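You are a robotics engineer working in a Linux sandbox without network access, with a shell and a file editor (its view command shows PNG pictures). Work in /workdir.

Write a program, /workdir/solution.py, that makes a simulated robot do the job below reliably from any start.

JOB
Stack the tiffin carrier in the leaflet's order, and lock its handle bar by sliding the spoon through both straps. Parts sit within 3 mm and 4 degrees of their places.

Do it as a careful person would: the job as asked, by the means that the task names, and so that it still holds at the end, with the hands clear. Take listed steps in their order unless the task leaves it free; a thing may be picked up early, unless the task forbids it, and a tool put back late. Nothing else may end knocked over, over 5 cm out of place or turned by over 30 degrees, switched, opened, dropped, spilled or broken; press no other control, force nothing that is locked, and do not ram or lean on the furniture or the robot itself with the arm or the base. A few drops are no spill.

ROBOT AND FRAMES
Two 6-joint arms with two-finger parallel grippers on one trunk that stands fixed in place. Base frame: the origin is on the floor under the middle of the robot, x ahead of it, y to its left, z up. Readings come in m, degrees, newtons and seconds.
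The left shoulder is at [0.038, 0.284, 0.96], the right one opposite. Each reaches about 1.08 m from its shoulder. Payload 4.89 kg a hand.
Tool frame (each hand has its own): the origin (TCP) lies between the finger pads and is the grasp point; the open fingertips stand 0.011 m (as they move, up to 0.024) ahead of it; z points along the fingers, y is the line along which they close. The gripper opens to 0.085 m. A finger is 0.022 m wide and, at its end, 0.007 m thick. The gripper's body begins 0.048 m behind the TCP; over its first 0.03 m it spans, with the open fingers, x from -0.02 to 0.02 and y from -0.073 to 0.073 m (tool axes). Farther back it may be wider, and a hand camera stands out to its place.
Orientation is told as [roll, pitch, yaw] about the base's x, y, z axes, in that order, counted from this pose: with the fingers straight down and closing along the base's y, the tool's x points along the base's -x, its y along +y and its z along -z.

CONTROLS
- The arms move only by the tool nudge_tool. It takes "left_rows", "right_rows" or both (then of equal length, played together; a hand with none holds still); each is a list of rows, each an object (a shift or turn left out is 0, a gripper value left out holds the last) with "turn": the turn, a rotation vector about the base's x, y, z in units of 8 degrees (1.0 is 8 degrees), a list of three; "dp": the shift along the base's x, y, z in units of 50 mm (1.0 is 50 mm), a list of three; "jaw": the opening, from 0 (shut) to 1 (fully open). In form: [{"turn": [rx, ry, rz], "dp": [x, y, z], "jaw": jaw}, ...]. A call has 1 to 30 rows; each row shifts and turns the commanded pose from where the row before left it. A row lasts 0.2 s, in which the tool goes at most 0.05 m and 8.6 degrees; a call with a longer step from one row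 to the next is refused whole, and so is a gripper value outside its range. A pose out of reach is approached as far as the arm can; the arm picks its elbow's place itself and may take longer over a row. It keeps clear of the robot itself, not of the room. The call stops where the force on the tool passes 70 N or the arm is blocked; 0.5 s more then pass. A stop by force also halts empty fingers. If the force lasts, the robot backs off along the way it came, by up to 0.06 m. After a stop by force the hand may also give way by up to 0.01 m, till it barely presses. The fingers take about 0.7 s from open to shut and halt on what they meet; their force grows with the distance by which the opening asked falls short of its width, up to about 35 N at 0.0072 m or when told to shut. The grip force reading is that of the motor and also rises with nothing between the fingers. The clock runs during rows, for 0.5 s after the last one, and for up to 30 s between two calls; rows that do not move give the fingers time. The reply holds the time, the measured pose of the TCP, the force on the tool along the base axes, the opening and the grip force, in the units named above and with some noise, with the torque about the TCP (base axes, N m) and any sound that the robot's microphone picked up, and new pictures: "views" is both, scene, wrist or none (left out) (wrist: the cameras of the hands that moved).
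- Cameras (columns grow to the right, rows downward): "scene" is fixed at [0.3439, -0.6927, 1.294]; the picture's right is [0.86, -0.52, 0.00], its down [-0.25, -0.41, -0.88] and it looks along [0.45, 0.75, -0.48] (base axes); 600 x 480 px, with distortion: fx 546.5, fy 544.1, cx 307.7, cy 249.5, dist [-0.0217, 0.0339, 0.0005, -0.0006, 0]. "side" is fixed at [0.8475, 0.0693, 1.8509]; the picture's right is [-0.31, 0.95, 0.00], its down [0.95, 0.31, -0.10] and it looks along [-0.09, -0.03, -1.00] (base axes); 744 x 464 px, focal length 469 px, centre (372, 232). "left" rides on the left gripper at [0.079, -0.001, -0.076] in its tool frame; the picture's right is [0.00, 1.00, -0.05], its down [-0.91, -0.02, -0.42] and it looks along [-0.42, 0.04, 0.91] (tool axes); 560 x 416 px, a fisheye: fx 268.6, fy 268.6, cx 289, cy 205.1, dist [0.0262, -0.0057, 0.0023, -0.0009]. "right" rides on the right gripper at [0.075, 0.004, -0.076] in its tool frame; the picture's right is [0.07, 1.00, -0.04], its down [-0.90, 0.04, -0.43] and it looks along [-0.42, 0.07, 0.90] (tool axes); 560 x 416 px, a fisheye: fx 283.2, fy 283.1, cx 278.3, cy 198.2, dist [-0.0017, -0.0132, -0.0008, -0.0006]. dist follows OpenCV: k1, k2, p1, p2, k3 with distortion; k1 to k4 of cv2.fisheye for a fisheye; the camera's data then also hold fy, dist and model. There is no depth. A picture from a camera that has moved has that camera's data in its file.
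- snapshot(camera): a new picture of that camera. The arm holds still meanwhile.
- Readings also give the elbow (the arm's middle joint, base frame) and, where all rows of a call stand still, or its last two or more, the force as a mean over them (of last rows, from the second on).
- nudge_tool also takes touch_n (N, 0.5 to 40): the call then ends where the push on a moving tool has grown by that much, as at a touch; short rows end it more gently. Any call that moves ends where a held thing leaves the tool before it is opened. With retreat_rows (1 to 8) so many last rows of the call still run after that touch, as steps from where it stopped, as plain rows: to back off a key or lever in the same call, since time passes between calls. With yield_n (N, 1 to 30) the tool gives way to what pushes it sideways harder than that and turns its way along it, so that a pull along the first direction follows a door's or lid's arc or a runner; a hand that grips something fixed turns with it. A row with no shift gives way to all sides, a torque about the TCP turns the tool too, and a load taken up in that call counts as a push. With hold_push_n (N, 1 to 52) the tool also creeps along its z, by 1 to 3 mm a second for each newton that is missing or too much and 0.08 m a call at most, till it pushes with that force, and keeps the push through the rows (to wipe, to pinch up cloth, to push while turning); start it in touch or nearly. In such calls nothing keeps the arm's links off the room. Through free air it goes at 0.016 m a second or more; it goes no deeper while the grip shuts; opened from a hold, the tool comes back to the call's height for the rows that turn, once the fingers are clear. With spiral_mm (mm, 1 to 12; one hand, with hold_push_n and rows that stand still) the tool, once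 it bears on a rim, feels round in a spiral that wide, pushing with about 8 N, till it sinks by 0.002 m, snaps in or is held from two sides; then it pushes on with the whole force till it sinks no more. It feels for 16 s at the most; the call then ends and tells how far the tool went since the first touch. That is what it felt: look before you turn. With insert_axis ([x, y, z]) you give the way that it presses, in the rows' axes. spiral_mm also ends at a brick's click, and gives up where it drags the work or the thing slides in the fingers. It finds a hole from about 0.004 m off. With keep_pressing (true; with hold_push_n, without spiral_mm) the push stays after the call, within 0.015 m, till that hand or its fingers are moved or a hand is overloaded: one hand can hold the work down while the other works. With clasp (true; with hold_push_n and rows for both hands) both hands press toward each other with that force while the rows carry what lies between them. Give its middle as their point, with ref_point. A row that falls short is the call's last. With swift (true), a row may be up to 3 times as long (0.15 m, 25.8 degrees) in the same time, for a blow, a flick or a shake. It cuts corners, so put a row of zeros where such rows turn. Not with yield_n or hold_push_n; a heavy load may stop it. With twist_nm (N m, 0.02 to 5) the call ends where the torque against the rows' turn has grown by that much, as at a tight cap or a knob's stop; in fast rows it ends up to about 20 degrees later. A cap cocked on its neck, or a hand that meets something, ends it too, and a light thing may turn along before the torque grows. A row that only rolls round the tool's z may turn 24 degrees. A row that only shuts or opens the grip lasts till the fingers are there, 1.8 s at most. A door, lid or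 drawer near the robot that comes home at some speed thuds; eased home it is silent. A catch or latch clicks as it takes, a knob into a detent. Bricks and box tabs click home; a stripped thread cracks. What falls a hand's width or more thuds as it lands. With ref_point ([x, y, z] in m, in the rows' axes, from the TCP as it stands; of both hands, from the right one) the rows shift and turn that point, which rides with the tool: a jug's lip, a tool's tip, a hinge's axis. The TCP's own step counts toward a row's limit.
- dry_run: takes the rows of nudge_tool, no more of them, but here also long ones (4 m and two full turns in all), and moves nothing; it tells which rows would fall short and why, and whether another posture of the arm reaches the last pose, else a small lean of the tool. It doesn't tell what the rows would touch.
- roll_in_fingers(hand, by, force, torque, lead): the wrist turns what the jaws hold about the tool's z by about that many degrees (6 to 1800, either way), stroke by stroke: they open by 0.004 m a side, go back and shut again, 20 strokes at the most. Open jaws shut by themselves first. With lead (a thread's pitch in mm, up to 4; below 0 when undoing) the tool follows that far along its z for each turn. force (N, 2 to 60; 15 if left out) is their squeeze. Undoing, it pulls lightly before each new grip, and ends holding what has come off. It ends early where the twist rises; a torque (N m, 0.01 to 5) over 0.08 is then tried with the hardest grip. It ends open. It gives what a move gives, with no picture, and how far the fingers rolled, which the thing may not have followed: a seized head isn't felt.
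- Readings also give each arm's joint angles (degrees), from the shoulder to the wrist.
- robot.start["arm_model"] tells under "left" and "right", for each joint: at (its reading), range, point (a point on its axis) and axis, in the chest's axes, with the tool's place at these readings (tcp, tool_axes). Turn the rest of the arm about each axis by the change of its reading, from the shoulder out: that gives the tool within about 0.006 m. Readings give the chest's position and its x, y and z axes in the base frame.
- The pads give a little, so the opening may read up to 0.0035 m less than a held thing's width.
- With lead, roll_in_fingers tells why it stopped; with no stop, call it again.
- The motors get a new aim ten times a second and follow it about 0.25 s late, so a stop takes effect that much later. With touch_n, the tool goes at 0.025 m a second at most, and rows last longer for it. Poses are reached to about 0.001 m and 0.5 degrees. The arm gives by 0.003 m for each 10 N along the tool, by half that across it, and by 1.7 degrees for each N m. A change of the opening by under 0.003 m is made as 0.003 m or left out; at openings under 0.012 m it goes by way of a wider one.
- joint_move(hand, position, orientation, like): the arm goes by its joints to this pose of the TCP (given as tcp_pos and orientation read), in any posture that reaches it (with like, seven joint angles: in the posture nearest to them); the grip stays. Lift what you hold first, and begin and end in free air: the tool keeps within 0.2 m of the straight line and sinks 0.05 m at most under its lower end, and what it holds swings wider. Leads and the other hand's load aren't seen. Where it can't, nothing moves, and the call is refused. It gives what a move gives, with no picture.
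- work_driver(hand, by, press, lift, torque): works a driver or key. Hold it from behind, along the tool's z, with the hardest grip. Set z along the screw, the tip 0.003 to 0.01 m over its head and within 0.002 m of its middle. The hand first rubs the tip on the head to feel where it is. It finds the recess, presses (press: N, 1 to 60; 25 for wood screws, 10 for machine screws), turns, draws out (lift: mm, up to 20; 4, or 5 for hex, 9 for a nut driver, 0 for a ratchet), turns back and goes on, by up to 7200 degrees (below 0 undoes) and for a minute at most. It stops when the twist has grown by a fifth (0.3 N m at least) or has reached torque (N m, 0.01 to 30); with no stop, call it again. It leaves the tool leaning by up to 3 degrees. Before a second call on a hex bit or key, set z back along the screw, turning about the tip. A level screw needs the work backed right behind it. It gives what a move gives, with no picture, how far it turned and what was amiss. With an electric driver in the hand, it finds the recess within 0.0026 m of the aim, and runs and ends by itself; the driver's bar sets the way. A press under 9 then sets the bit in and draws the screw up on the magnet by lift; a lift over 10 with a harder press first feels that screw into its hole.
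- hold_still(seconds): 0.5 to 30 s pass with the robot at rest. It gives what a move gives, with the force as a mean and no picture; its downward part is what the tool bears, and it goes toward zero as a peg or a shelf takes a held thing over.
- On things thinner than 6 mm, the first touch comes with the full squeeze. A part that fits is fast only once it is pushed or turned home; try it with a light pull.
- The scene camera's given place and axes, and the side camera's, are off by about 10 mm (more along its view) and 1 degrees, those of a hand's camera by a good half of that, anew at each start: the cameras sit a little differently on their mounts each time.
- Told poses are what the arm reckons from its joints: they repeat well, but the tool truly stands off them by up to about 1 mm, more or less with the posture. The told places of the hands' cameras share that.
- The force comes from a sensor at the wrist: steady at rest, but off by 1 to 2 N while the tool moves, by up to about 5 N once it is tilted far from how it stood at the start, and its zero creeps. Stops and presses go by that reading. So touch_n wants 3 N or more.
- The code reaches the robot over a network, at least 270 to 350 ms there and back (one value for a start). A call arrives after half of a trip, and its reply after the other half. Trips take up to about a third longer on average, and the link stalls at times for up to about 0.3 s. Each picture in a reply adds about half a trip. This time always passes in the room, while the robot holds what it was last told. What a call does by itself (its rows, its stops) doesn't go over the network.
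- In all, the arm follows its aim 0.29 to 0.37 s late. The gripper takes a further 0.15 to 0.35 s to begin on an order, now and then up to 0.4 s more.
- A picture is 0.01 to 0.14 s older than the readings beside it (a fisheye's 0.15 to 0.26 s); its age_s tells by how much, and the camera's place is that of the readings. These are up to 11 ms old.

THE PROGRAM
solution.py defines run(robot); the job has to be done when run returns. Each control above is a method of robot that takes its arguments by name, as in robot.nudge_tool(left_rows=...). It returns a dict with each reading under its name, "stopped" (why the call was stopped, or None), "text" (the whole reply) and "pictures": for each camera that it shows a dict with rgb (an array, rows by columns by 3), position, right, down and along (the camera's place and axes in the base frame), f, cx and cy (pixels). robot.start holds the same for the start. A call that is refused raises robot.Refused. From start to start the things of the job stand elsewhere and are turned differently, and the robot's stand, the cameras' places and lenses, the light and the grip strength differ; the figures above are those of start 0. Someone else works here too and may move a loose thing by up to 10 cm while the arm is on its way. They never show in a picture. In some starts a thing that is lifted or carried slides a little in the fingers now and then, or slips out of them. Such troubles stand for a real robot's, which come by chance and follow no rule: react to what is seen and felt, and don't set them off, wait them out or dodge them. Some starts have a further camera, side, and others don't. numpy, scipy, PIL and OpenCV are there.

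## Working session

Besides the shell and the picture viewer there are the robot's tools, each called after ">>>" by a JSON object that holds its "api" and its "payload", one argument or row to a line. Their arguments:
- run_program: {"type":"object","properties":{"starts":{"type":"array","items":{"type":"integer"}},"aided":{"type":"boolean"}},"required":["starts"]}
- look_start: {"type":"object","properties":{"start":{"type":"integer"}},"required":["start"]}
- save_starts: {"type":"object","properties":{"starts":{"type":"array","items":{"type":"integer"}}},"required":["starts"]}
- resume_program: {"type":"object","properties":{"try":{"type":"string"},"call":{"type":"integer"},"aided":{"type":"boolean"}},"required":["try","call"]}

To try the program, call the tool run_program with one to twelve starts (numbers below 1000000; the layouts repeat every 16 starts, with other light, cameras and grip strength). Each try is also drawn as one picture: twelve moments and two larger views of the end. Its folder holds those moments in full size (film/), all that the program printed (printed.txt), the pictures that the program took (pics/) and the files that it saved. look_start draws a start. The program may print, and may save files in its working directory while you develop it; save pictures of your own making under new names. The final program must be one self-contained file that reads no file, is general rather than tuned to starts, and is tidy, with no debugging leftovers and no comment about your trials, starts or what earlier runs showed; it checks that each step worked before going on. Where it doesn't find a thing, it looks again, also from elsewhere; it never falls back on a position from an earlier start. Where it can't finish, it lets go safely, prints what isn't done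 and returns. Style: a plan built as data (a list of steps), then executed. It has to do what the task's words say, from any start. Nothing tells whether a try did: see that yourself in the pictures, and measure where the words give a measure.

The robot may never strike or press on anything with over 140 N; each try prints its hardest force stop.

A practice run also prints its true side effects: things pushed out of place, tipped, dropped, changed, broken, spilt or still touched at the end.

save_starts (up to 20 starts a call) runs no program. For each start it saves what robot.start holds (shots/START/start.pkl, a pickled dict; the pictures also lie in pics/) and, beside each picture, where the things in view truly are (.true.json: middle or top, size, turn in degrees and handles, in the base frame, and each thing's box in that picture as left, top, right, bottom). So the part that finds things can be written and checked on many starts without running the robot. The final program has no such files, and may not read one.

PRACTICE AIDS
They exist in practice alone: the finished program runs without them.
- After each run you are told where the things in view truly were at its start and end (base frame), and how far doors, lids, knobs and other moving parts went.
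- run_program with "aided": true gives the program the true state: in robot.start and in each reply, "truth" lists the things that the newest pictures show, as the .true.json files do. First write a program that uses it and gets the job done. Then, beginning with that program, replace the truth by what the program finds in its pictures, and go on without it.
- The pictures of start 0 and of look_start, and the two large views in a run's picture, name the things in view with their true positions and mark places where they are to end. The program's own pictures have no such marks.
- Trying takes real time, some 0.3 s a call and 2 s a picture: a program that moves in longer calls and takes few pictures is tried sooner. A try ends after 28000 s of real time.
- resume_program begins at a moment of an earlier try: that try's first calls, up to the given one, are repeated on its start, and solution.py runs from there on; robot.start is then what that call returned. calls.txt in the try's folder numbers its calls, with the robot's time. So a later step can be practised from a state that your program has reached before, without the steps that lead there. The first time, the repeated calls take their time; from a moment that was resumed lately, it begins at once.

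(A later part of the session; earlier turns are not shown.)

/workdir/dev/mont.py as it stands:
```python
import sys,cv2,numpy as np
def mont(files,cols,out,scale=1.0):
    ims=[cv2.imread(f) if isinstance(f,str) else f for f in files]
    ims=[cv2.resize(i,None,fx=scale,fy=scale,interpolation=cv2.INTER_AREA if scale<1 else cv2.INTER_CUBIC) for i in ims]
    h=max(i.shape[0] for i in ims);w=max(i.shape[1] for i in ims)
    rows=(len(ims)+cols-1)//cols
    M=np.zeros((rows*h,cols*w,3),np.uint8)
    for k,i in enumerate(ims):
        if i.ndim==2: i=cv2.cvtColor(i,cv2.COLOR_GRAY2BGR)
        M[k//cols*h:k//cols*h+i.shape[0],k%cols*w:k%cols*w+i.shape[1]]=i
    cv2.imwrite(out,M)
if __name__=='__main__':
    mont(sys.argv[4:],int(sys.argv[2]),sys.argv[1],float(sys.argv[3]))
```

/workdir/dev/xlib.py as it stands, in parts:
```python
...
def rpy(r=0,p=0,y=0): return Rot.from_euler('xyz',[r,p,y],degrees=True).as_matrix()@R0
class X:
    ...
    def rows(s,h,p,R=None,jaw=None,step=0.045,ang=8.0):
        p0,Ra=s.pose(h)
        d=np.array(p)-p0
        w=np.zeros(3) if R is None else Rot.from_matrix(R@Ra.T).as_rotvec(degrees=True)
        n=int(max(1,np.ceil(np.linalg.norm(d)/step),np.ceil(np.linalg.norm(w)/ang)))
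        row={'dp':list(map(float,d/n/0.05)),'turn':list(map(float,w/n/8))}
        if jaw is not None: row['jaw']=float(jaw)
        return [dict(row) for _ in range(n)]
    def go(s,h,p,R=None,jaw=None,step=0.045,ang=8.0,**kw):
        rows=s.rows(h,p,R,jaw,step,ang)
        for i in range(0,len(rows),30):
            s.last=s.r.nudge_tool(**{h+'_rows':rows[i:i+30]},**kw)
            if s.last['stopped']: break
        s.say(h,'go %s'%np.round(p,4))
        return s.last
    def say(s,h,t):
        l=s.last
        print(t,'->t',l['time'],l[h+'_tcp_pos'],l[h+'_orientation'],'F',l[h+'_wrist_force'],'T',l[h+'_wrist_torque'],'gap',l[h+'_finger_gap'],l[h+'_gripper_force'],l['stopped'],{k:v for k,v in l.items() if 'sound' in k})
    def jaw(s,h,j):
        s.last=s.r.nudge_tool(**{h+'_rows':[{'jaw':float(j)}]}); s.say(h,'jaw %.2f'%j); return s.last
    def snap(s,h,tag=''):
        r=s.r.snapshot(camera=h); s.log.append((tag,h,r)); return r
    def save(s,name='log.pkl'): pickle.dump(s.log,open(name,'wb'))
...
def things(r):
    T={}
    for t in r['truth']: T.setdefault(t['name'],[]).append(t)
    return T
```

View /workdir/runs/002_start0/film.png

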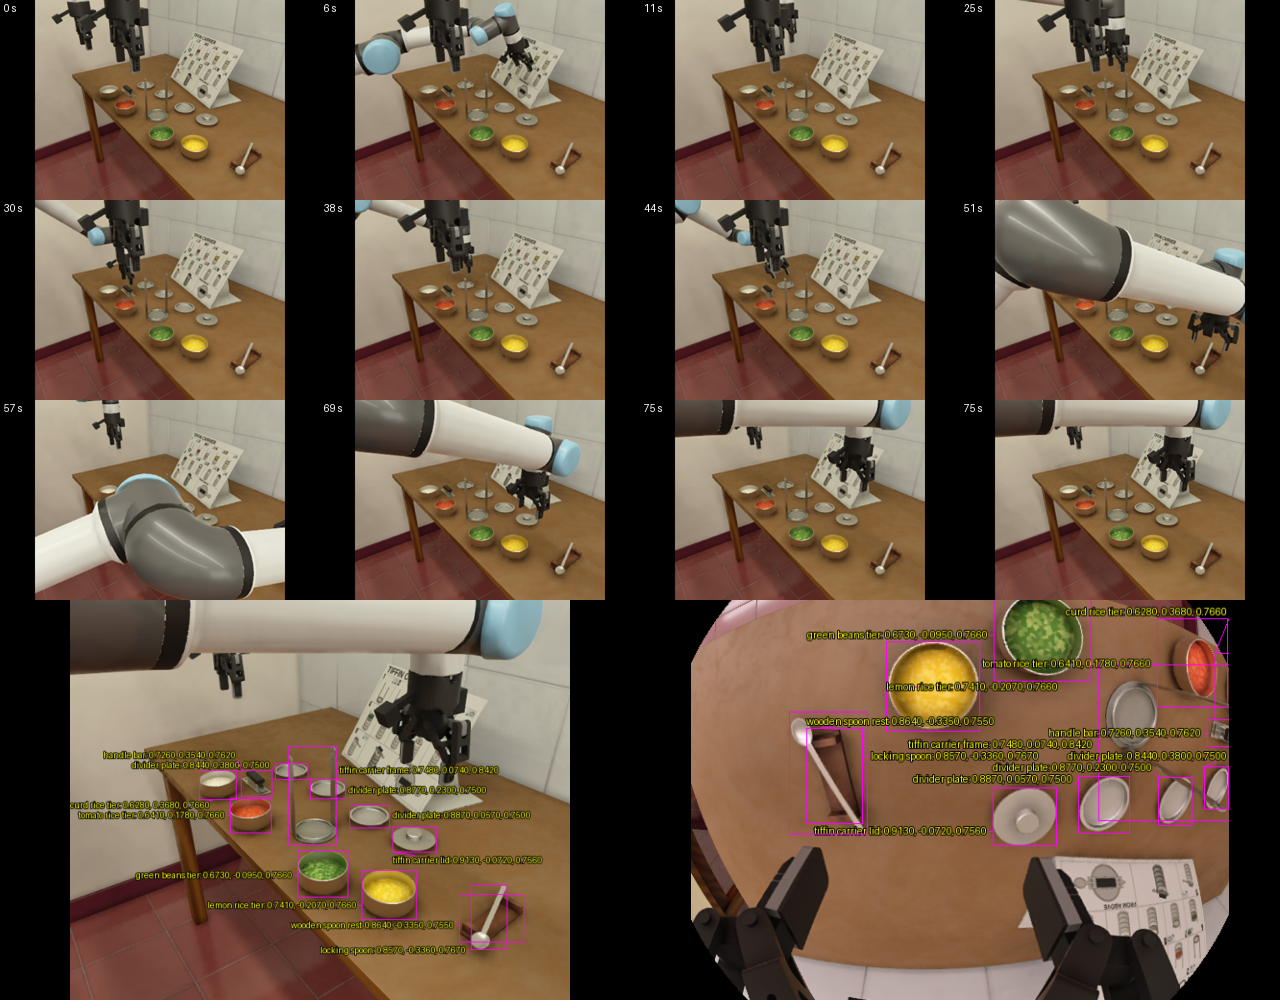

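```bash
cd /workdir; python3 - <<'E'
import sys; sys.path.insert(0,'dev')
from mont import mont
import cv2
d='runs/002_start0/pics/'
f=lambda n: cv2.imread(d+n+'.png')[::-1,::-1]
mont([f('003_left'),f('006_left'),f('008_left'),f('013_left')],2,'dev/m1.png',1.7)
mont([f(n) for n in ['017_left','020_left','025_left','027_left','031_left','034_left']],2,'dev/m2.png',1.5)
mont([f(n) for n in ['038_right','040_right','043_right','047_right','049_right','053_right']],2,'dev/m3.png',1.5)
E
```

```text
(no output)
```

View /workdir/dev/m1.png

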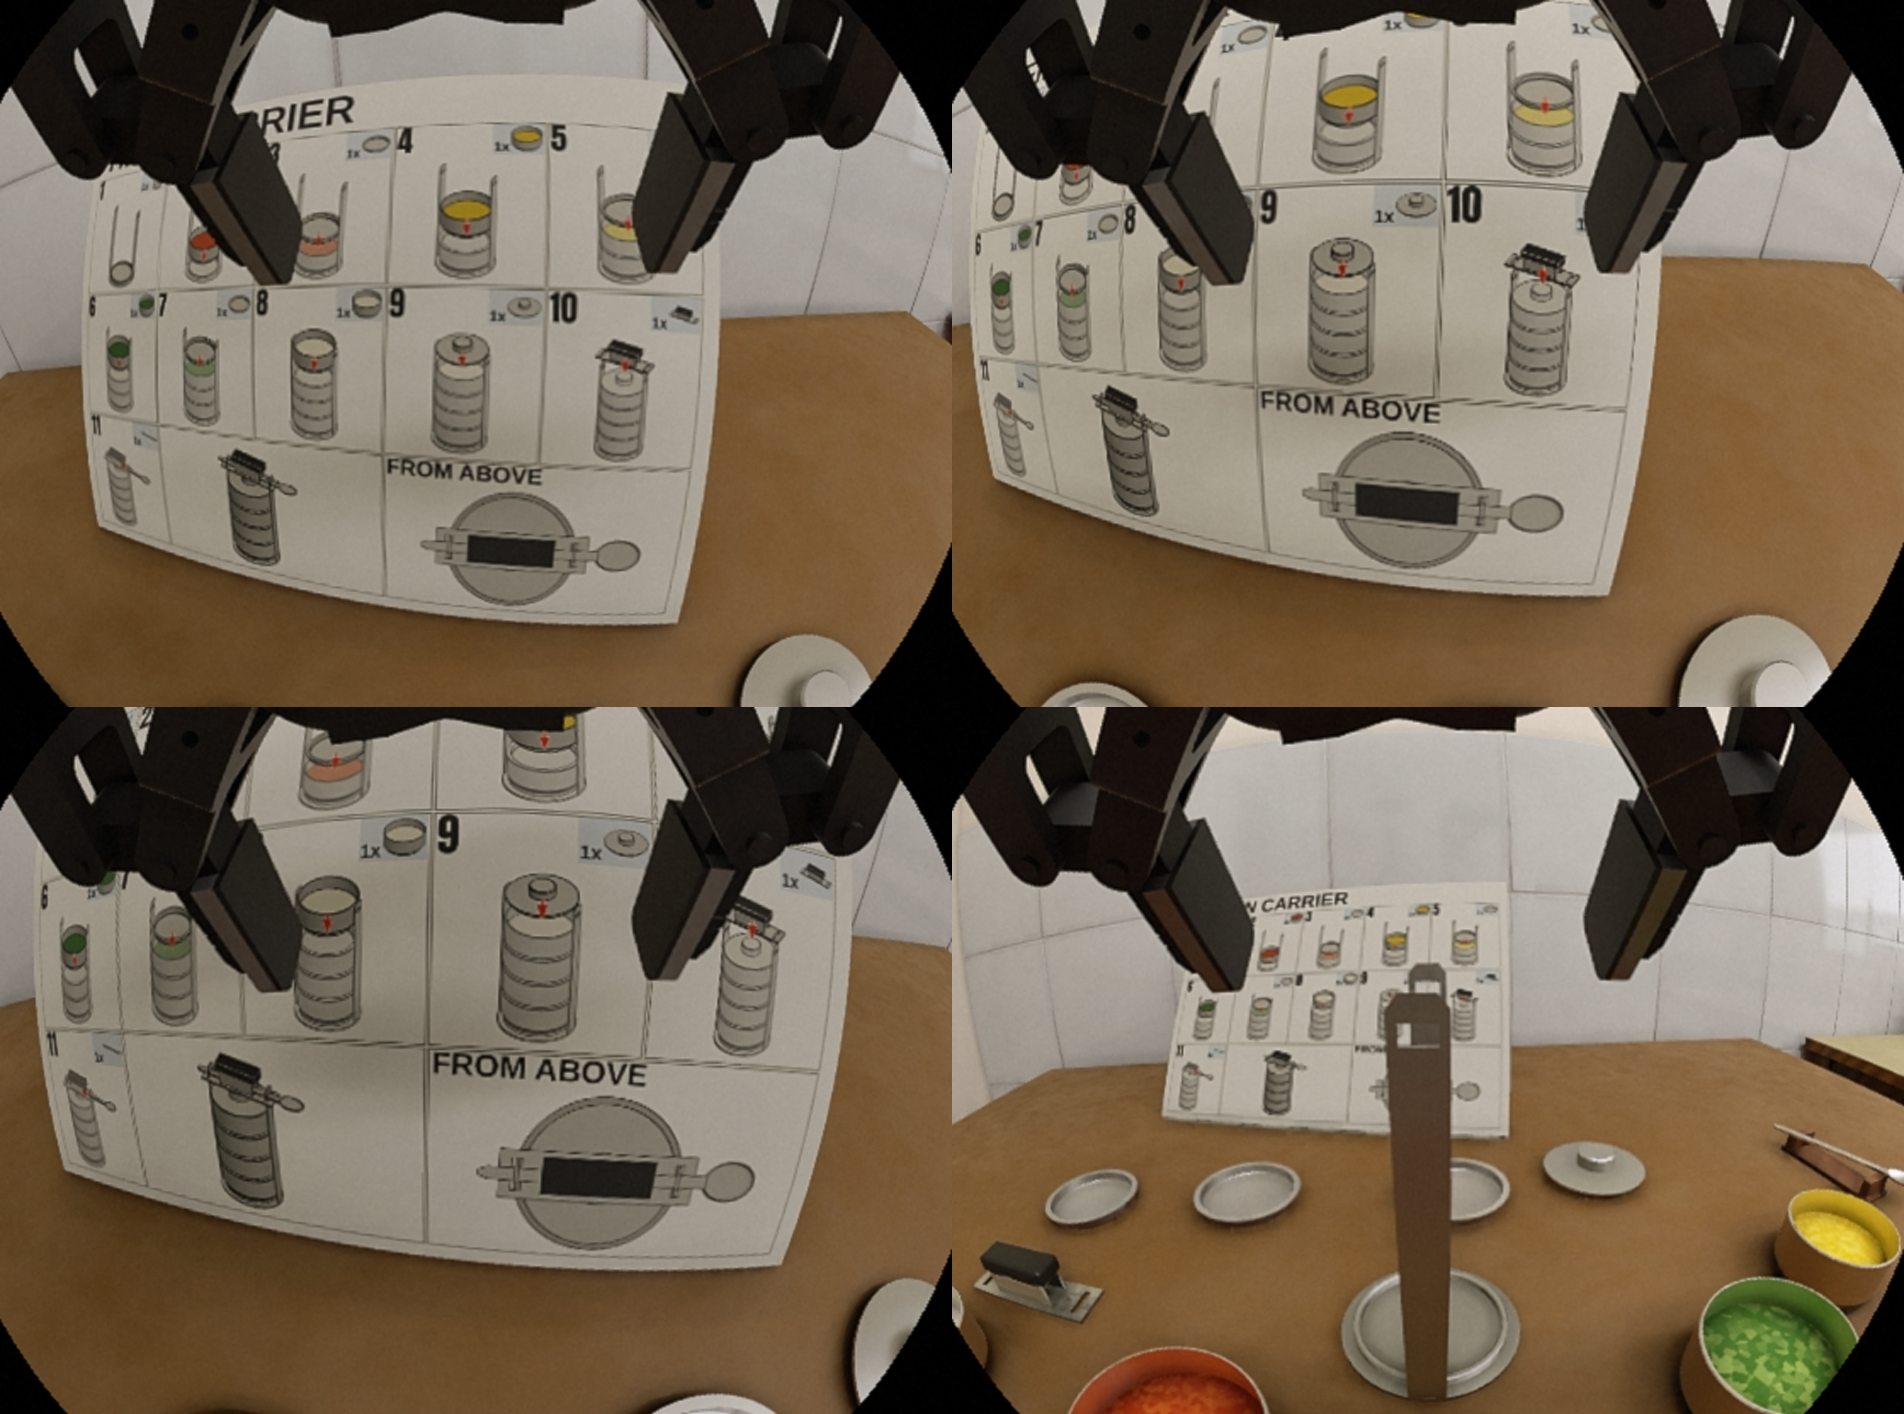

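View /workdir/dev/m2.png

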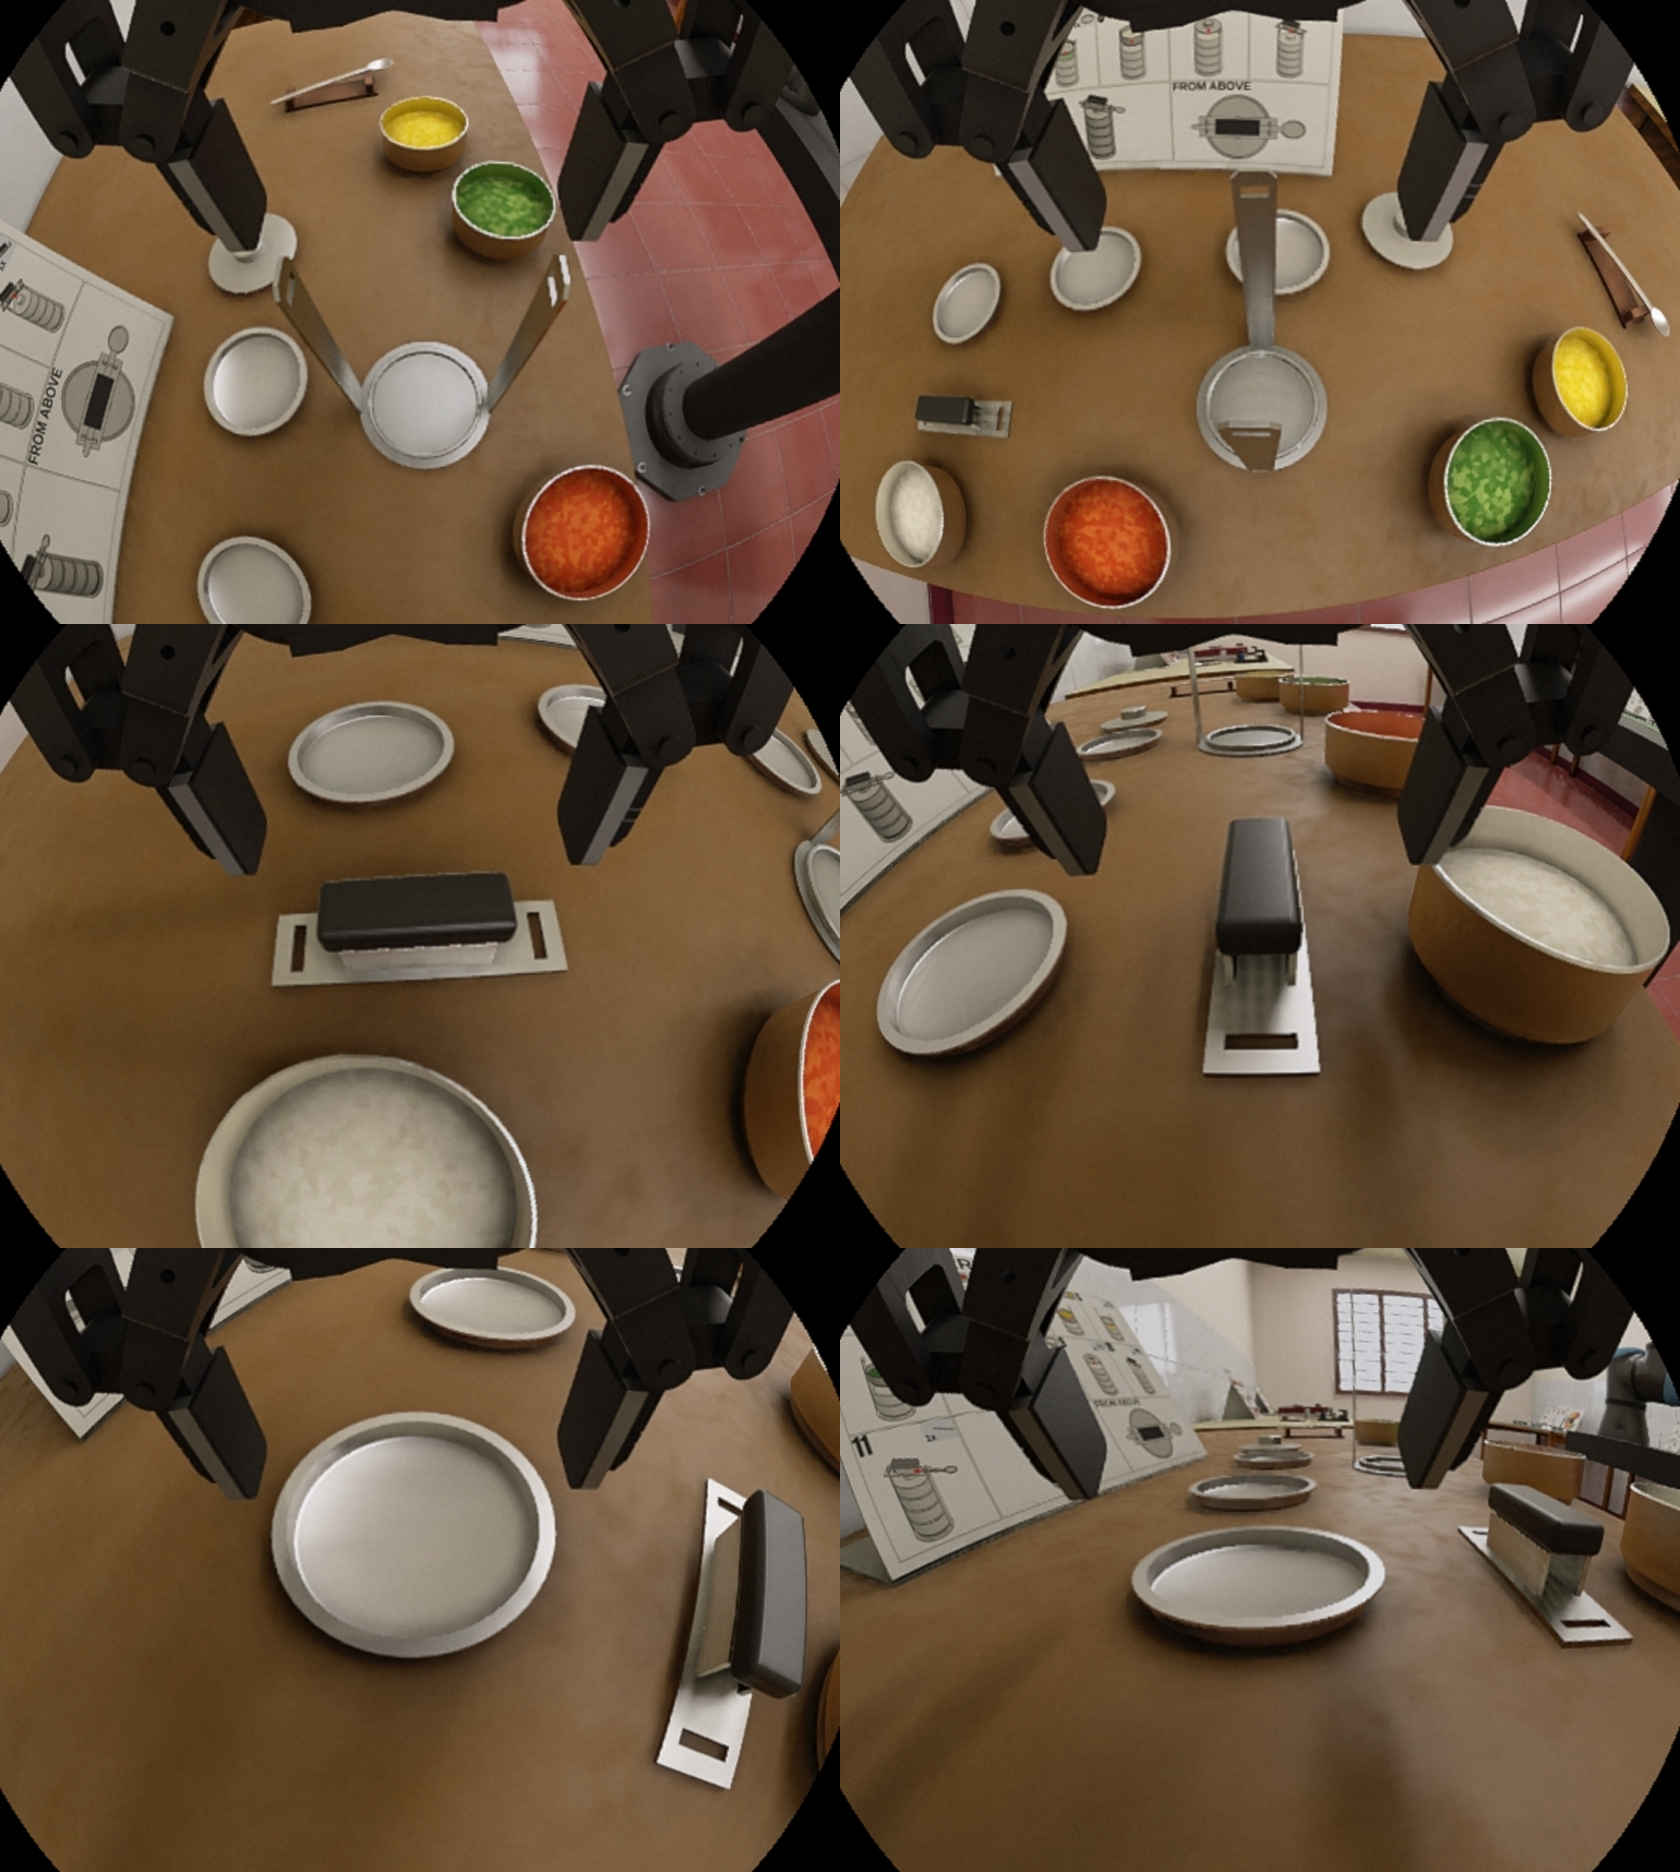

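View /workdir/dev/m3.png

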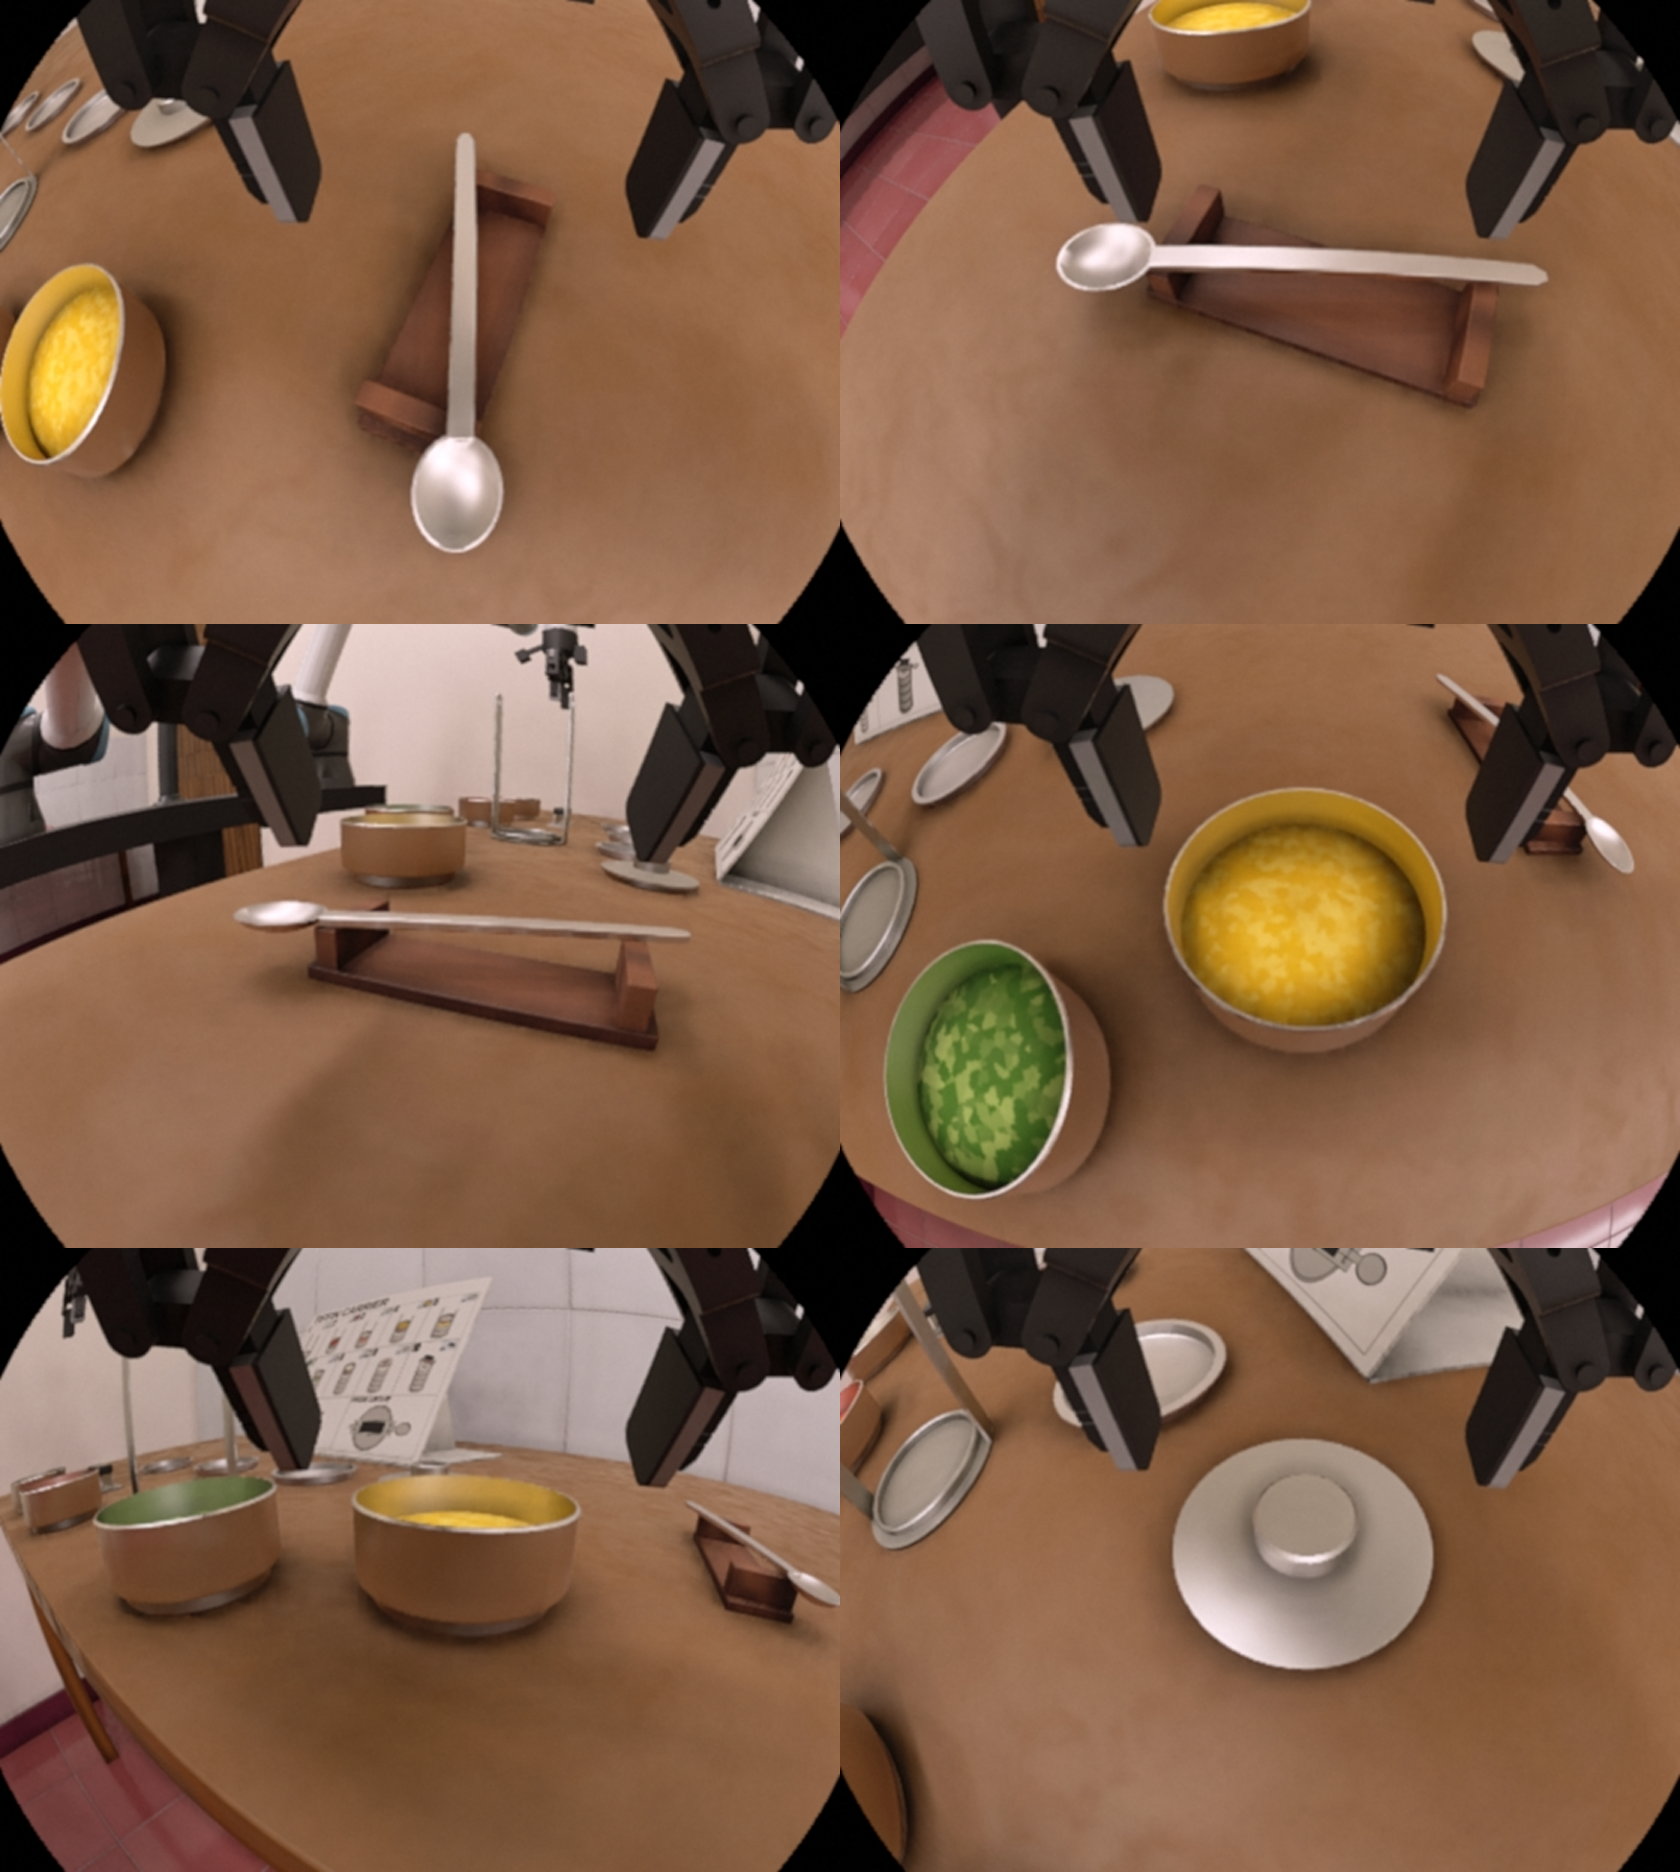

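```bash
cd /workdir; cat dev/xlib.py - > solution.py <<'E'
def run(robot):
    x=X(robot); h='left'
    def raw(rows,t,**kw):
        x.last=robot.nudge_tool(**{h+'_rows':rows},**kw); x.say(h,t)
    x.go(h,[0.76,0.25,0.85],rpy(),jaw=0)
    for i in range(3): raw([{'dp':[0,0,0]}],'zero')
    for i in range(3): raw([{'dp':[0.01,0,0]}],'+0.5mm x')
    for i in range(3): raw([{'dp':[-0.01,0,0]}],'-0.5mm x')
    for i in range(3): raw([{'turn':[0,0,0.04]}],'+0.32 deg')
    for i in range(3): x.go(h,[0.76,0.25,0.85],rpy())
    x.go(h,[0.76,0.25,0.78],rpy())
    x.go(h,[0.76,0.25,0.755],rpy(),step=0.001,touch_n=3); print(x.last['text'])
    x.last=robot.hold_still(seconds=0.5); x.say(h,'hold')
    x.snap(h,'touch')
    x.go(h,[0.76,0.25,0.78],rpy(),jaw=0.3); x.jaw(h,0.3)
    x.go(h,[0.76,0.25,0.755],rpy(),step=0.001,touch_n=3)
    x.go(h,[0.76,0.25,0.78],rpy(),jaw=0.6); x.jaw(h,0.6)
    x.go(h,[0.76,0.25,0.755],rpy(),step=0.001,touch_n=3)
    x.go(h,[0.76,0.25,0.77],rpy(),jaw=1); x.jaw(h,1)
    x.go(h,[0.76,0.25,0.745],rpy(),step=0.001,touch_n=3)
    x.go(h,[0.76,0.25,1.0],rpy(),jaw=0.3)
    # frame by its near strap
    R=rpy(0,0,-91)
    x.go(h,[0.700,0.075,0.99],R); x.snap(h,'overstrap')
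    x.go(h,[0.700,0.075,0.935],R,step=0.01); x.last=robot.hold_still(seconds=0.5); x.say(h,'hold')
    x.jaw(h,0);x.snap(h,'gripstrap')
    x.go(h,[0.700,0.075,0.955],R,step=0.01); x.last=robot.hold_still(seconds=0.5); x.say(h,'hold'); x.snap(h,'liftstrap')
    R=rpy(0,0,-180)
    print(robot.dry_run(left_rows=x.rows(h,[0.76,0.068,0.955],R))['text'])
    R=rpy(0,0,0)
    x.go(h,[0.76,-0.038,0.955],R,step=0.02); 
    x.go(h,[0.76,-0.038,0.93],R,step=0.002,touch_n=4)
    x.jaw(h,0.3)
    x.go(h,[0.76,-0.038,1.0],R)
    x.go(h,[0.76,0.01,1.0],R,jaw=1); print(things(x.snap(h,'frame'))['tiffin carrier frame'])
    # tomato tier
    R=rpy(0,0,-90)
    x.go(h,[0.641-0.045,0.178,1.0],R,jaw=0.25)
    x.go(h,[0.641-0.045,0.178,0.83],R);x.snap(h,'pretier')
    x.go(h,[0.641-0.045,0.178,0.788-0.013+0.024],R,step=0.01);x.last=robot.hold_still(seconds=0.5); x.say(h,'hold')
    x.jaw(h,0);print(things(x.snap(h,'griptier'))['tomato rice tier'])
    x.go(h,[0.641-0.045,0.178,0.87],R,step=0.02);x.last=robot.hold_still(seconds=0.5); x.say(h,'hold')
    print(things(x.snap(h,'lifttier'))['tomato rice tier'])
    x.last=robot.hold_still(seconds=10)
    print(things(x.snap(h,'lifttier'))['tomato rice tier'])
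    x.go(h,[0.76-0.045-0.08,0.01,0.87],R,step=0.02);print(things(x.snap(h,'preinsert'))['tomato rice tier'])
    x.snap('scene')
    x.save()
E
```

```text
(no output)
```

>>> {"api": "run_program", "payload": {
  "starts": [0],
  "aided": true
}}

```text
start 0: the program ran to its end; ended at 109 s after 61 calls; force stops 0; side effects: tier tomato rice is still touched; picture: runs/003_start0/film.png
truly, at the start (base frame, m): tiffin carrier frame middle [0.748, 0.074, 0.842], turned 179.0 degrees; tomato rice tier middle [0.641, 0.178, 0.766], turned -81.0 degrees; divider plate middle [0.877, 0.23, 0.75], turned -90.0 degrees; lemon rice tier middle [0.741, -0.207, 0.766], turned -96.0 degrees; divider plate middle [0.844, 0.38, 0.75], turned -149.0 degrees; green beans tier middle [0.673, -0.095, 0.766], turned -20.0 degrees; divider plate middle [0.887, 0.057, 0.75], turned 178.0 degrees; curd rice tier middle [0.628, 0.368, 0.766], turned 33.0 degrees; tiffin carrier lid middle [0.913, -0.072, 0.756], turned 101.0 degrees; handle bar middle [0.726, 0.354, 0.762], turned 93.0 degrees; locking spoon middle [0.857, -0.336, 0.767], turned -153.0 degrees
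truly, at the end (base frame, m): tiffin carrier frame middle [0.761, 0.011, 0.842], turned -89.0 degrees; tomato rice tier middle [0.679, 0.01, 0.837], turned -82.0 degrees; divider plate middle [0.877, 0.23, 0.75], turned -90.0 degrees; lemon rice tier middle [0.741, -0.207, 0.766], turned -96.0 degrees; divider plate middle [0.844, 0.38, 0.75], turned -149.0 degrees; green beans tier middle [0.673, -0.095, 0.766], turned -20.0 degrees; divider plate middle [0.887, 0.057, 0.75], turned 178.0 degrees; curd rice tier middle [0.628, 0.368, 0.766], turned 33.0 degrees; tiffin carrier lid middle [0.913, -0.072, 0.756], turned 101.0 degrees; handle bar middle [0.726, 0.354, 0.762], turned 93.0 degrees; locking spoon middle [0.857, -0.336, 0.767], turned -153.0 degrees; wooden spoon rest middle [0.864, -0.335, 0.755], turned -171.0 degrees
76  -0.038  0.93 ] ->t 72.6 [0.7602, -0.0385, 0.9351] [0.3, -0.1, 0.3] F [-0.6, 0.4, -0.6] T [-0.14, -0.12, 0.0] gap 0.0026 30.7 stopped in row 13 (left hand): the force on the tool changed by as much as was asked; the commanded pose now lies on the row's line, as far along as the tool got {}
jaw 0.30 ->t 74.4 [0.7603, -0.0385, 0.9353] [0.3, 0.0, 0.3] F [0.1, 0.5, 0.9] T [-0.09, 0.04, 0.0] gap 0.0261 0.0 None {}
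go [ 0.76  -0.038  1.   ] ->t 75.9 [0.7597, -0.0368, 0.9991] [-0.1, 0.3, -0.2] F [-0.3, 0.2, 0.1] T [-0.04, -0.04, -0.03] gap 0.0261 0.0 None {}
go [0.76 0.01 1.  ] ->t 78.0 [0.7597, 0.0097, 1.0008] [0.1, -0.1, 0.1] F [-0.2, 0.6, 0.4] T [-0.1, -0.04, 0.0] gap 0.0848 0.0 None {}
[{'name': 'tiffin carrier frame', 'centre': [0.761, 0.011, 0.842], 'size': [0.102, 0.102, 0.195], 'yaw': -89.0, 'tilt': 0, 'foot_top_z': [0.745, 0.94]}]
go [0.596 0.178 1.   ] ->t 82.0 [0.5967, 0.1775, 0.9993] [0.0, -0.4, -90.0] F [-0.1, 1.0, 1.1] T [-0.14, 0.02, 0.0] gap 0.0211 0.2 None {}
go [0.596 0.178 0.83 ] ->t 83.8 [0.5956, 0.1786, 0.8304] [0.0, 0.2, -90.0] F [0.6, 0.8, 0.6] T [-0.1, 0.07, 0.0] gap 0.0211 0.0 None {}
go [0.596 0.178 0.799] ->t 86.1 [0.5962, 0.1769, 0.799] [0.1, 0.2, -90.0] F [0.2, 0.4, 0.7] T [-0.07, 0.01, -0.01] gap 0.0211 0.1 None {}
hold ->t 87.4 [0.596, 0.177, 0.799] [0.1, 0.2, -90.0] F [0.5, 0.6, 0.5] T [-0.11, 0.06, -0.01] gap 0.0211 0.1 None {}
jaw 0.00 ->t 89.2 [0.596, 0.177, 0.799] [0.0, 0.2, -90.0] F [0.3, 0.6, 0.5] T [-0.14, 0.05, -0.02] gap 0.0033 30.2 None {}
[{'name': 'tomato rice tier', 'centre': [0.64, 0.177, 0.766], 'size': [0.091, 0.091, 0.044], 'yaw': -82.0, 'tilt': 0, 'foot_top_z': [0.744, 0.788]}]
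go [0.596 0.178 0.87 ] ->t 91.5 [0.5964, 0.1782, 0.8702] [0.0, 0.2, -90.0] F [0.0, 0.6, -0.4] T [-0.11, 0.05, -0.02] gap 0.0033 30.5 None {}
hold ->t 92.9 [0.5964, 0.1782, 0.87] [0.0, 0.2, -90.0] F [0.3, 0.6, -0.4] T [-0.11, 0.08, -0.01] gap 0.0033 30.2 None {}
[{'name': 'tomato rice tier', 'centre': [0.64, 0.178, 0.837], 'size': [0.091, 0.091, 0.044], 'yaw': -82.0, 'tilt': 0, 'foot_top_z': [0.815, 0.859]}]
[{'name': 'tomato rice tier', 'centre': [0.64, 0.178, 0.837], 'size': [0.091, 0.091, 0.044], 'yaw': -82.0, 'tilt': 0, 'foot_top_z': [0.815, 0.859]}]
go [0.635 0.01  0.87 ] ->t 107.5 [0.635, 0.0105, 0.8696] [0.0, -0.3, -90.0] F [0.1, 0.7, -1.0] T [-0.12, 0.08, 0.0] gap 0.0033 30.3 None {}
[{'name': 'tomato rice tier', 'centre': [0.679, 0.01, 0.837], 'size': [0.091, 0.091, 0.044], 'yaw': -82.0, 'tilt': 1, 'foot_top_z': [0.814, 0.859]}]
```

```bash
cd /workdir; cut -c1-230 runs/003_start0/printed.txt | grep -v '^right\|^chest\|^left_' | head -45; python3 - <<'E'
import sys,pickle; sys.path.insert(0,'dev')
from mont import mont
L=pickle.load(open('runs/003_start0/log.pkl','rb'))
print([l[0] for l in L])
mont([l[2]['pictures'][l[1]]['rgb'][::-1,::-1,::-1] if l[1]!='scene' else l[2]['pictures'][l[1]]['rgb'][:,:,::-1] for l in L if l[0] in('touch','overstrap','liftstrap','frame','pretier','griptier','preinsert','')],3,'dev/m1.png',1)
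E
```

```text
go [0.76 0.25 0.85] ->t 2.5 [0.76, 0.25, 0.8501] [-0.1, 0.1, -0.2] F [0.4, 0.8, 0.0] T [-0.11, 0.05, 0.0] gap 0.0 25.1 None {}
zero ->t 3.7 [0.7598, 0.2499, 0.8502] [-0.1, -0.1, -0.2] F [0.6, 0.4, 0.2] T [-0.07, 0.08, 0.01] gap 0.0 25.3 None {}
zero ->t 5.0 [0.7599, 0.2499, 0.8502] [-0.1, -0.1, -0.2] F [0.3, 0.6, 0.2] T [-0.09, 0.03, 0.01] gap 0.0 25.2 None {}
zero ->t 6.2 [0.7598, 0.2499, 0.8502] [-0.1, -0.1, -0.2] F [0.4, 0.5, 0.4] T [-0.08, 0.05, 0.01] gap 0.0 25.3 None {}
+0.5mm x ->t 7.4 [0.7606, 0.2495, 0.8499] [-0.1, -0.1, -0.2] F [-0.1, 1.1, 0.4] T [-0.17, -0.02, 0.0] gap 0.0 24.8 None {}
+0.5mm x ->t 8.6 [0.7606, 0.2495, 0.85] [-0.1, -0.1, -0.2] F [0.1, 1.3, 0.4] T [-0.2, 0.01, 0.0] gap 0.0 24.7 None {}
+0.5mm x ->t 9.9 [0.7619, 0.2499, 0.8499] [-0.1, -0.1, -0.2] F [-0.2, 1.0, 0.5] T [-0.16, -0.04, -0.02] gap 0.0 24.5 None {}
-0.5mm x ->t 11.1 [0.7609, 0.2494, 0.85] [-0.1, -0.1, -0.2] F [0.2, 0.2, 0.7] T [-0.03, 0.02, -0.01] gap 0.0 25.1 None {}
-0.5mm x ->t 12.4 [0.7611, 0.2495, 0.8498] [-0.1, -0.1, -0.2] F [-0.1, 0.3, 0.5] T [-0.06, -0.02, -0.01] gap 0.0 24.9 None {}
-0.5mm x ->t 13.7 [0.7601, 0.2502, 0.8498] [-0.1, -0.1, -0.2] F [0.5, 0.4, 0.1] T [-0.06, 0.07, -0.01] gap 0.0 25.1 None {}
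+0.32 deg ->t 14.8 [0.7598, 0.2498, 0.8498] [-0.1, -0.1, 0.3] F [0.2, 0.7, -0.3] T [-0.11, 0.04, 0.01] gap 0.0 25.4 None {}
+0.32 deg ->t 16.1 [0.7599, 0.2499, 0.8497] [-0.1, -0.1, 0.3] F [0.3, 0.5, -0.2] T [-0.08, 0.05, 0.01] gap 0.0 24.8 None {}
+0.32 deg ->t 17.4 [0.7599, 0.2499, 0.8497] [-0.1, -0.1, 0.8] F [0.2, 1.0, -0.2] T [-0.15, 0.05, 0.0] gap 0.0 24.9 None {}
go [0.76 0.25 0.85] ->t 18.6 [0.7599, 0.2499, 0.8497] [-0.1, -0.1, 0.3] F [0.3, 0.8, 0.0] T [-0.12, 0.05, 0.01] gap 0.0 25.2 None {}
go [0.76 0.25 0.85] ->t 19.8 [0.7599, 0.2498, 0.8502] [0.2, 0.4, -0.2] F [0.4, 0.6, -0.3] T [-0.1, 0.08, 0.02] gap 0.0 24.6 None {}
go [0.76 0.25 0.85] ->t 21.0 [0.7599, 0.2499, 0.8503] [-0.1, -0.1, -0.2] F [0.1, 0.5, 0.0] T [-0.1, 0.03, 0.0] gap 0.0 24.5 None {}
go [0.76 0.25 0.78] ->t 22.4 [0.7605, 0.2498, 0.7804] [-0.1, -0.1, 0.3] F [0.2, 0.5, 0.5] T [-0.09, 0.01, -0.02] gap 0.0 24.8 None {}
go [0.76  0.25  0.755] ->t 26.2 [0.7606, 0.25, 0.7689] [-0.1, -0.1, 0.3] F [0.6, 0.5, 1.2] T [-0.08, 0.1, 0.02] gap 0.0 24.7 stopped in row 15 (left hand): the force on the tool changed by as much as was asked; the commanded pose 
time: 26.2
left joints allow a turn about the tool's z of: [170.0, -170.0]
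stopped in row 15 (left hand): the force on the tool changed by as much as was asked; the commanded pose now lies on the row's line, as far along as the tool got
hold ->t 27.6 [0.7606, 0.25, 0.7689] [-0.1, -0.1, 0.3] F [0.5, 0.4, 0.4] T [-0.06, 0.1, 0.02] gap 0.0 24.7 None {}
go [0.76 0.25 0.78] ->t 29.9 [0.7596, 0.2503, 0.78] [-0.1, -0.1, -0.2] F [0.6, 0.2, 0.2] T [-0.04, 0.09, -0.01] gap 0.0261 0.0 None {}
jaw 0.30 ->t 31.2 [0.7596, 0.2503, 0.78] [-0.1, -0.1, -0.2] F [0.7, 0.4, 0.5] T [-0.07, 0.1, -0.02] gap 0.0261 0.1 None {}
go [0.76  0.25  0.755] ->t 34.9 [0.7599, 0.2503, 0.7688] [-0.1, -0.1, -0.2] F [0.0, 0.6, 1.5] T [-0.08, 0.0, 0.02] gap 0.0261 0.0 stopped in row 14 (left hand): the force on the tool changed by as much as was asked; the commanded 
go [0.76 0.25 0.78] ->t 36.8 [0.7599, 0.2501, 0.7799] [0.3, -0.1, 0.1] F [-0.3, -0.4, 0.0] T [0.05, -0.01, -0.01] gap 0.0508 0.0 None {}
jaw 0.60 ->t 38.0 [0.7598, 0.2501, 0.7798] [0.3, -0.1, 0.1] F [-0.4, -0.1, 0.2] T [0.01, -0.02, -0.02] gap 0.0508 0.2 None {}
go [0.76  0.25  0.755] ->t 42.2 [0.7597, 0.2495, 0.7658] [0.3, 0.0, 0.1] F [-0.2, 0.4, 0.8] T [-0.06, -0.03, 0.01] gap 0.0508 0.3 stopped in row 17 (left hand): the force on the tool changed by as much as was asked; the commanded 
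go [0.76 0.25 0.77] ->t 44.1 [0.7599, 0.2504, 0.7697] [-0.1, 0.2, 0.1] F [0.4, -0.2, 0.1] T [0.03, 0.07, -0.01] gap 0.0848 0.0 None {}
jaw 1.00 ->t 45.3 [0.7599, 0.2504, 0.7697] [-0.1, 0.2, 0.1] F [0.5, -0.3, 0.6] T [0.06, 0.07, -0.01] gap 0.0848 0.1 None {}
go [0.76  0.25  0.745] ->t 49.7 [0.7601, 0.2501, 0.756] [0.0, 0.2, 0.1] F [0.2, 0.8, 1.1] T [-0.08, 0.04, 0.0] gap 0.0851 0.5 stopped in row 18 (left hand): the force on the tool changed by as much as was asked; the commanded pose
go [0.76 0.25 1.  ] ->t 52.0 [0.7602, 0.2505, 1.0002] [-0.1, -0.1, 0.1] F [0.3, 0.2, -0.2] T [-0.03, 0.05, -0.02] gap 0.0261 0.0 None {}
go [0.7   0.075 0.99 ] ->t 55.4 [0.7001, 0.0746, 0.9908] [-0.1, -0.1, -91.3] F [0.4, 0.4, 0.7] T [-0.07, 0.03, 0.01] gap 0.0261 0.0 None {}
go [0.7   0.075 0.935] ->t 58.2 [0.7004, 0.0757, 0.935] [-0.1, -0.1, -90.8] F [0.2, 0.8, 0.3] T [-0.13, 0.02, 0.0] gap 0.0261 0.0 None {}
hold ->t 59.6 [0.7003, 0.0757, 0.935] [-0.1, -0.1, -90.8] F [0.3, 0.6, 0.5] T [-0.11, 0.04, -0.01] gap 0.0261 0.0 None {}
jaw 0.00 ->t 61.4 [0.7003, 0.0757, 0.935] [-0.1, -0.1, -90.8] F [0.0, 0.5, 0.5] T [-0.13, -0.04, -0.03] gap 0.0026 30.8 None {}
go [0.7   0.075 0.955] ->t 63.5 [0.6996, 0.0746, 0.9547] [0.1, 0.1, -91.3] F [0.4, 0.3, -2.2] T [-0.07, 0.17, -0.01] gap 0.0026 30.2 None {}
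hold ->t 64.9 [0.6996, 0.0747, 0.9547] [0.1, 0.1, -91.2] F [0.5, 0.4, -1.8] T [-0.08, 0.18, -0.01] gap 0.0026 30.6 None {}
every row is in reach
go [ 0.76  -0.038  0.955] ->t 69.1 [0.7599, -0.0379, 0.9546] [-0.1, -0.3, -0.1] F [0.2, 0.1, -1.6] T [-0.15, 0.05, 0.0] gap 0.0026 30.2 None {}
go [ 0.76  -0.038  0.93 ] ->t 72.6 [0.7602, -0.0385, 0.9351] [0.3, -0.1, 0.3] F [-0.6, 0.4, -0.6] T [-0.14, -0.12, 0.0] gap 0.0026 30.7 stopped in row 13 (left hand): the force on the tool changed by as much as was asked; the comm
jaw 0.30 ->t 74.4 [0.7603, -0.0385, 0.9353] [0.3, 0.0, 0.3] F [0.1, 0.5, 0.9] T [-0.09, 0.04, 0.0] gap 0.0261 0.0 None {}
go [ 0.76  -0.038  1.   ] ->t 75.9 [0.7597, -0.0368, 0.9991] [-0.1, 0.3, -0.2] F [-0.3, 0.2, 0.1] T [-0.04, -0.04, -0.03] gap 0.0261 0.0 None {}
go [0.76 0.01 1.  ] ->t 78.0 [0.7597, 0.0097, 1.0008] [0.1, -0.1, 0.1] F [-0.2, 0.6, 0.4] T [-0.1, -0.04, 0.0] gap 0.0848 0.0 None {}
[{'name': 'tiffin carrier frame', 'centre': [0.761, 0.011, 0.842], 'size': [0.102, 0.102, 0.195], 'yaw': -89.0, 'tilt': 0, 'foot_top_z': [0.745, 0.94]}]
['touch', 'overstrap', 'gripstrap', 'liftstrap', 'frame', 'pretier', 'griptier', 'lifttier', 'lifttier', 'preinsert', '']
```

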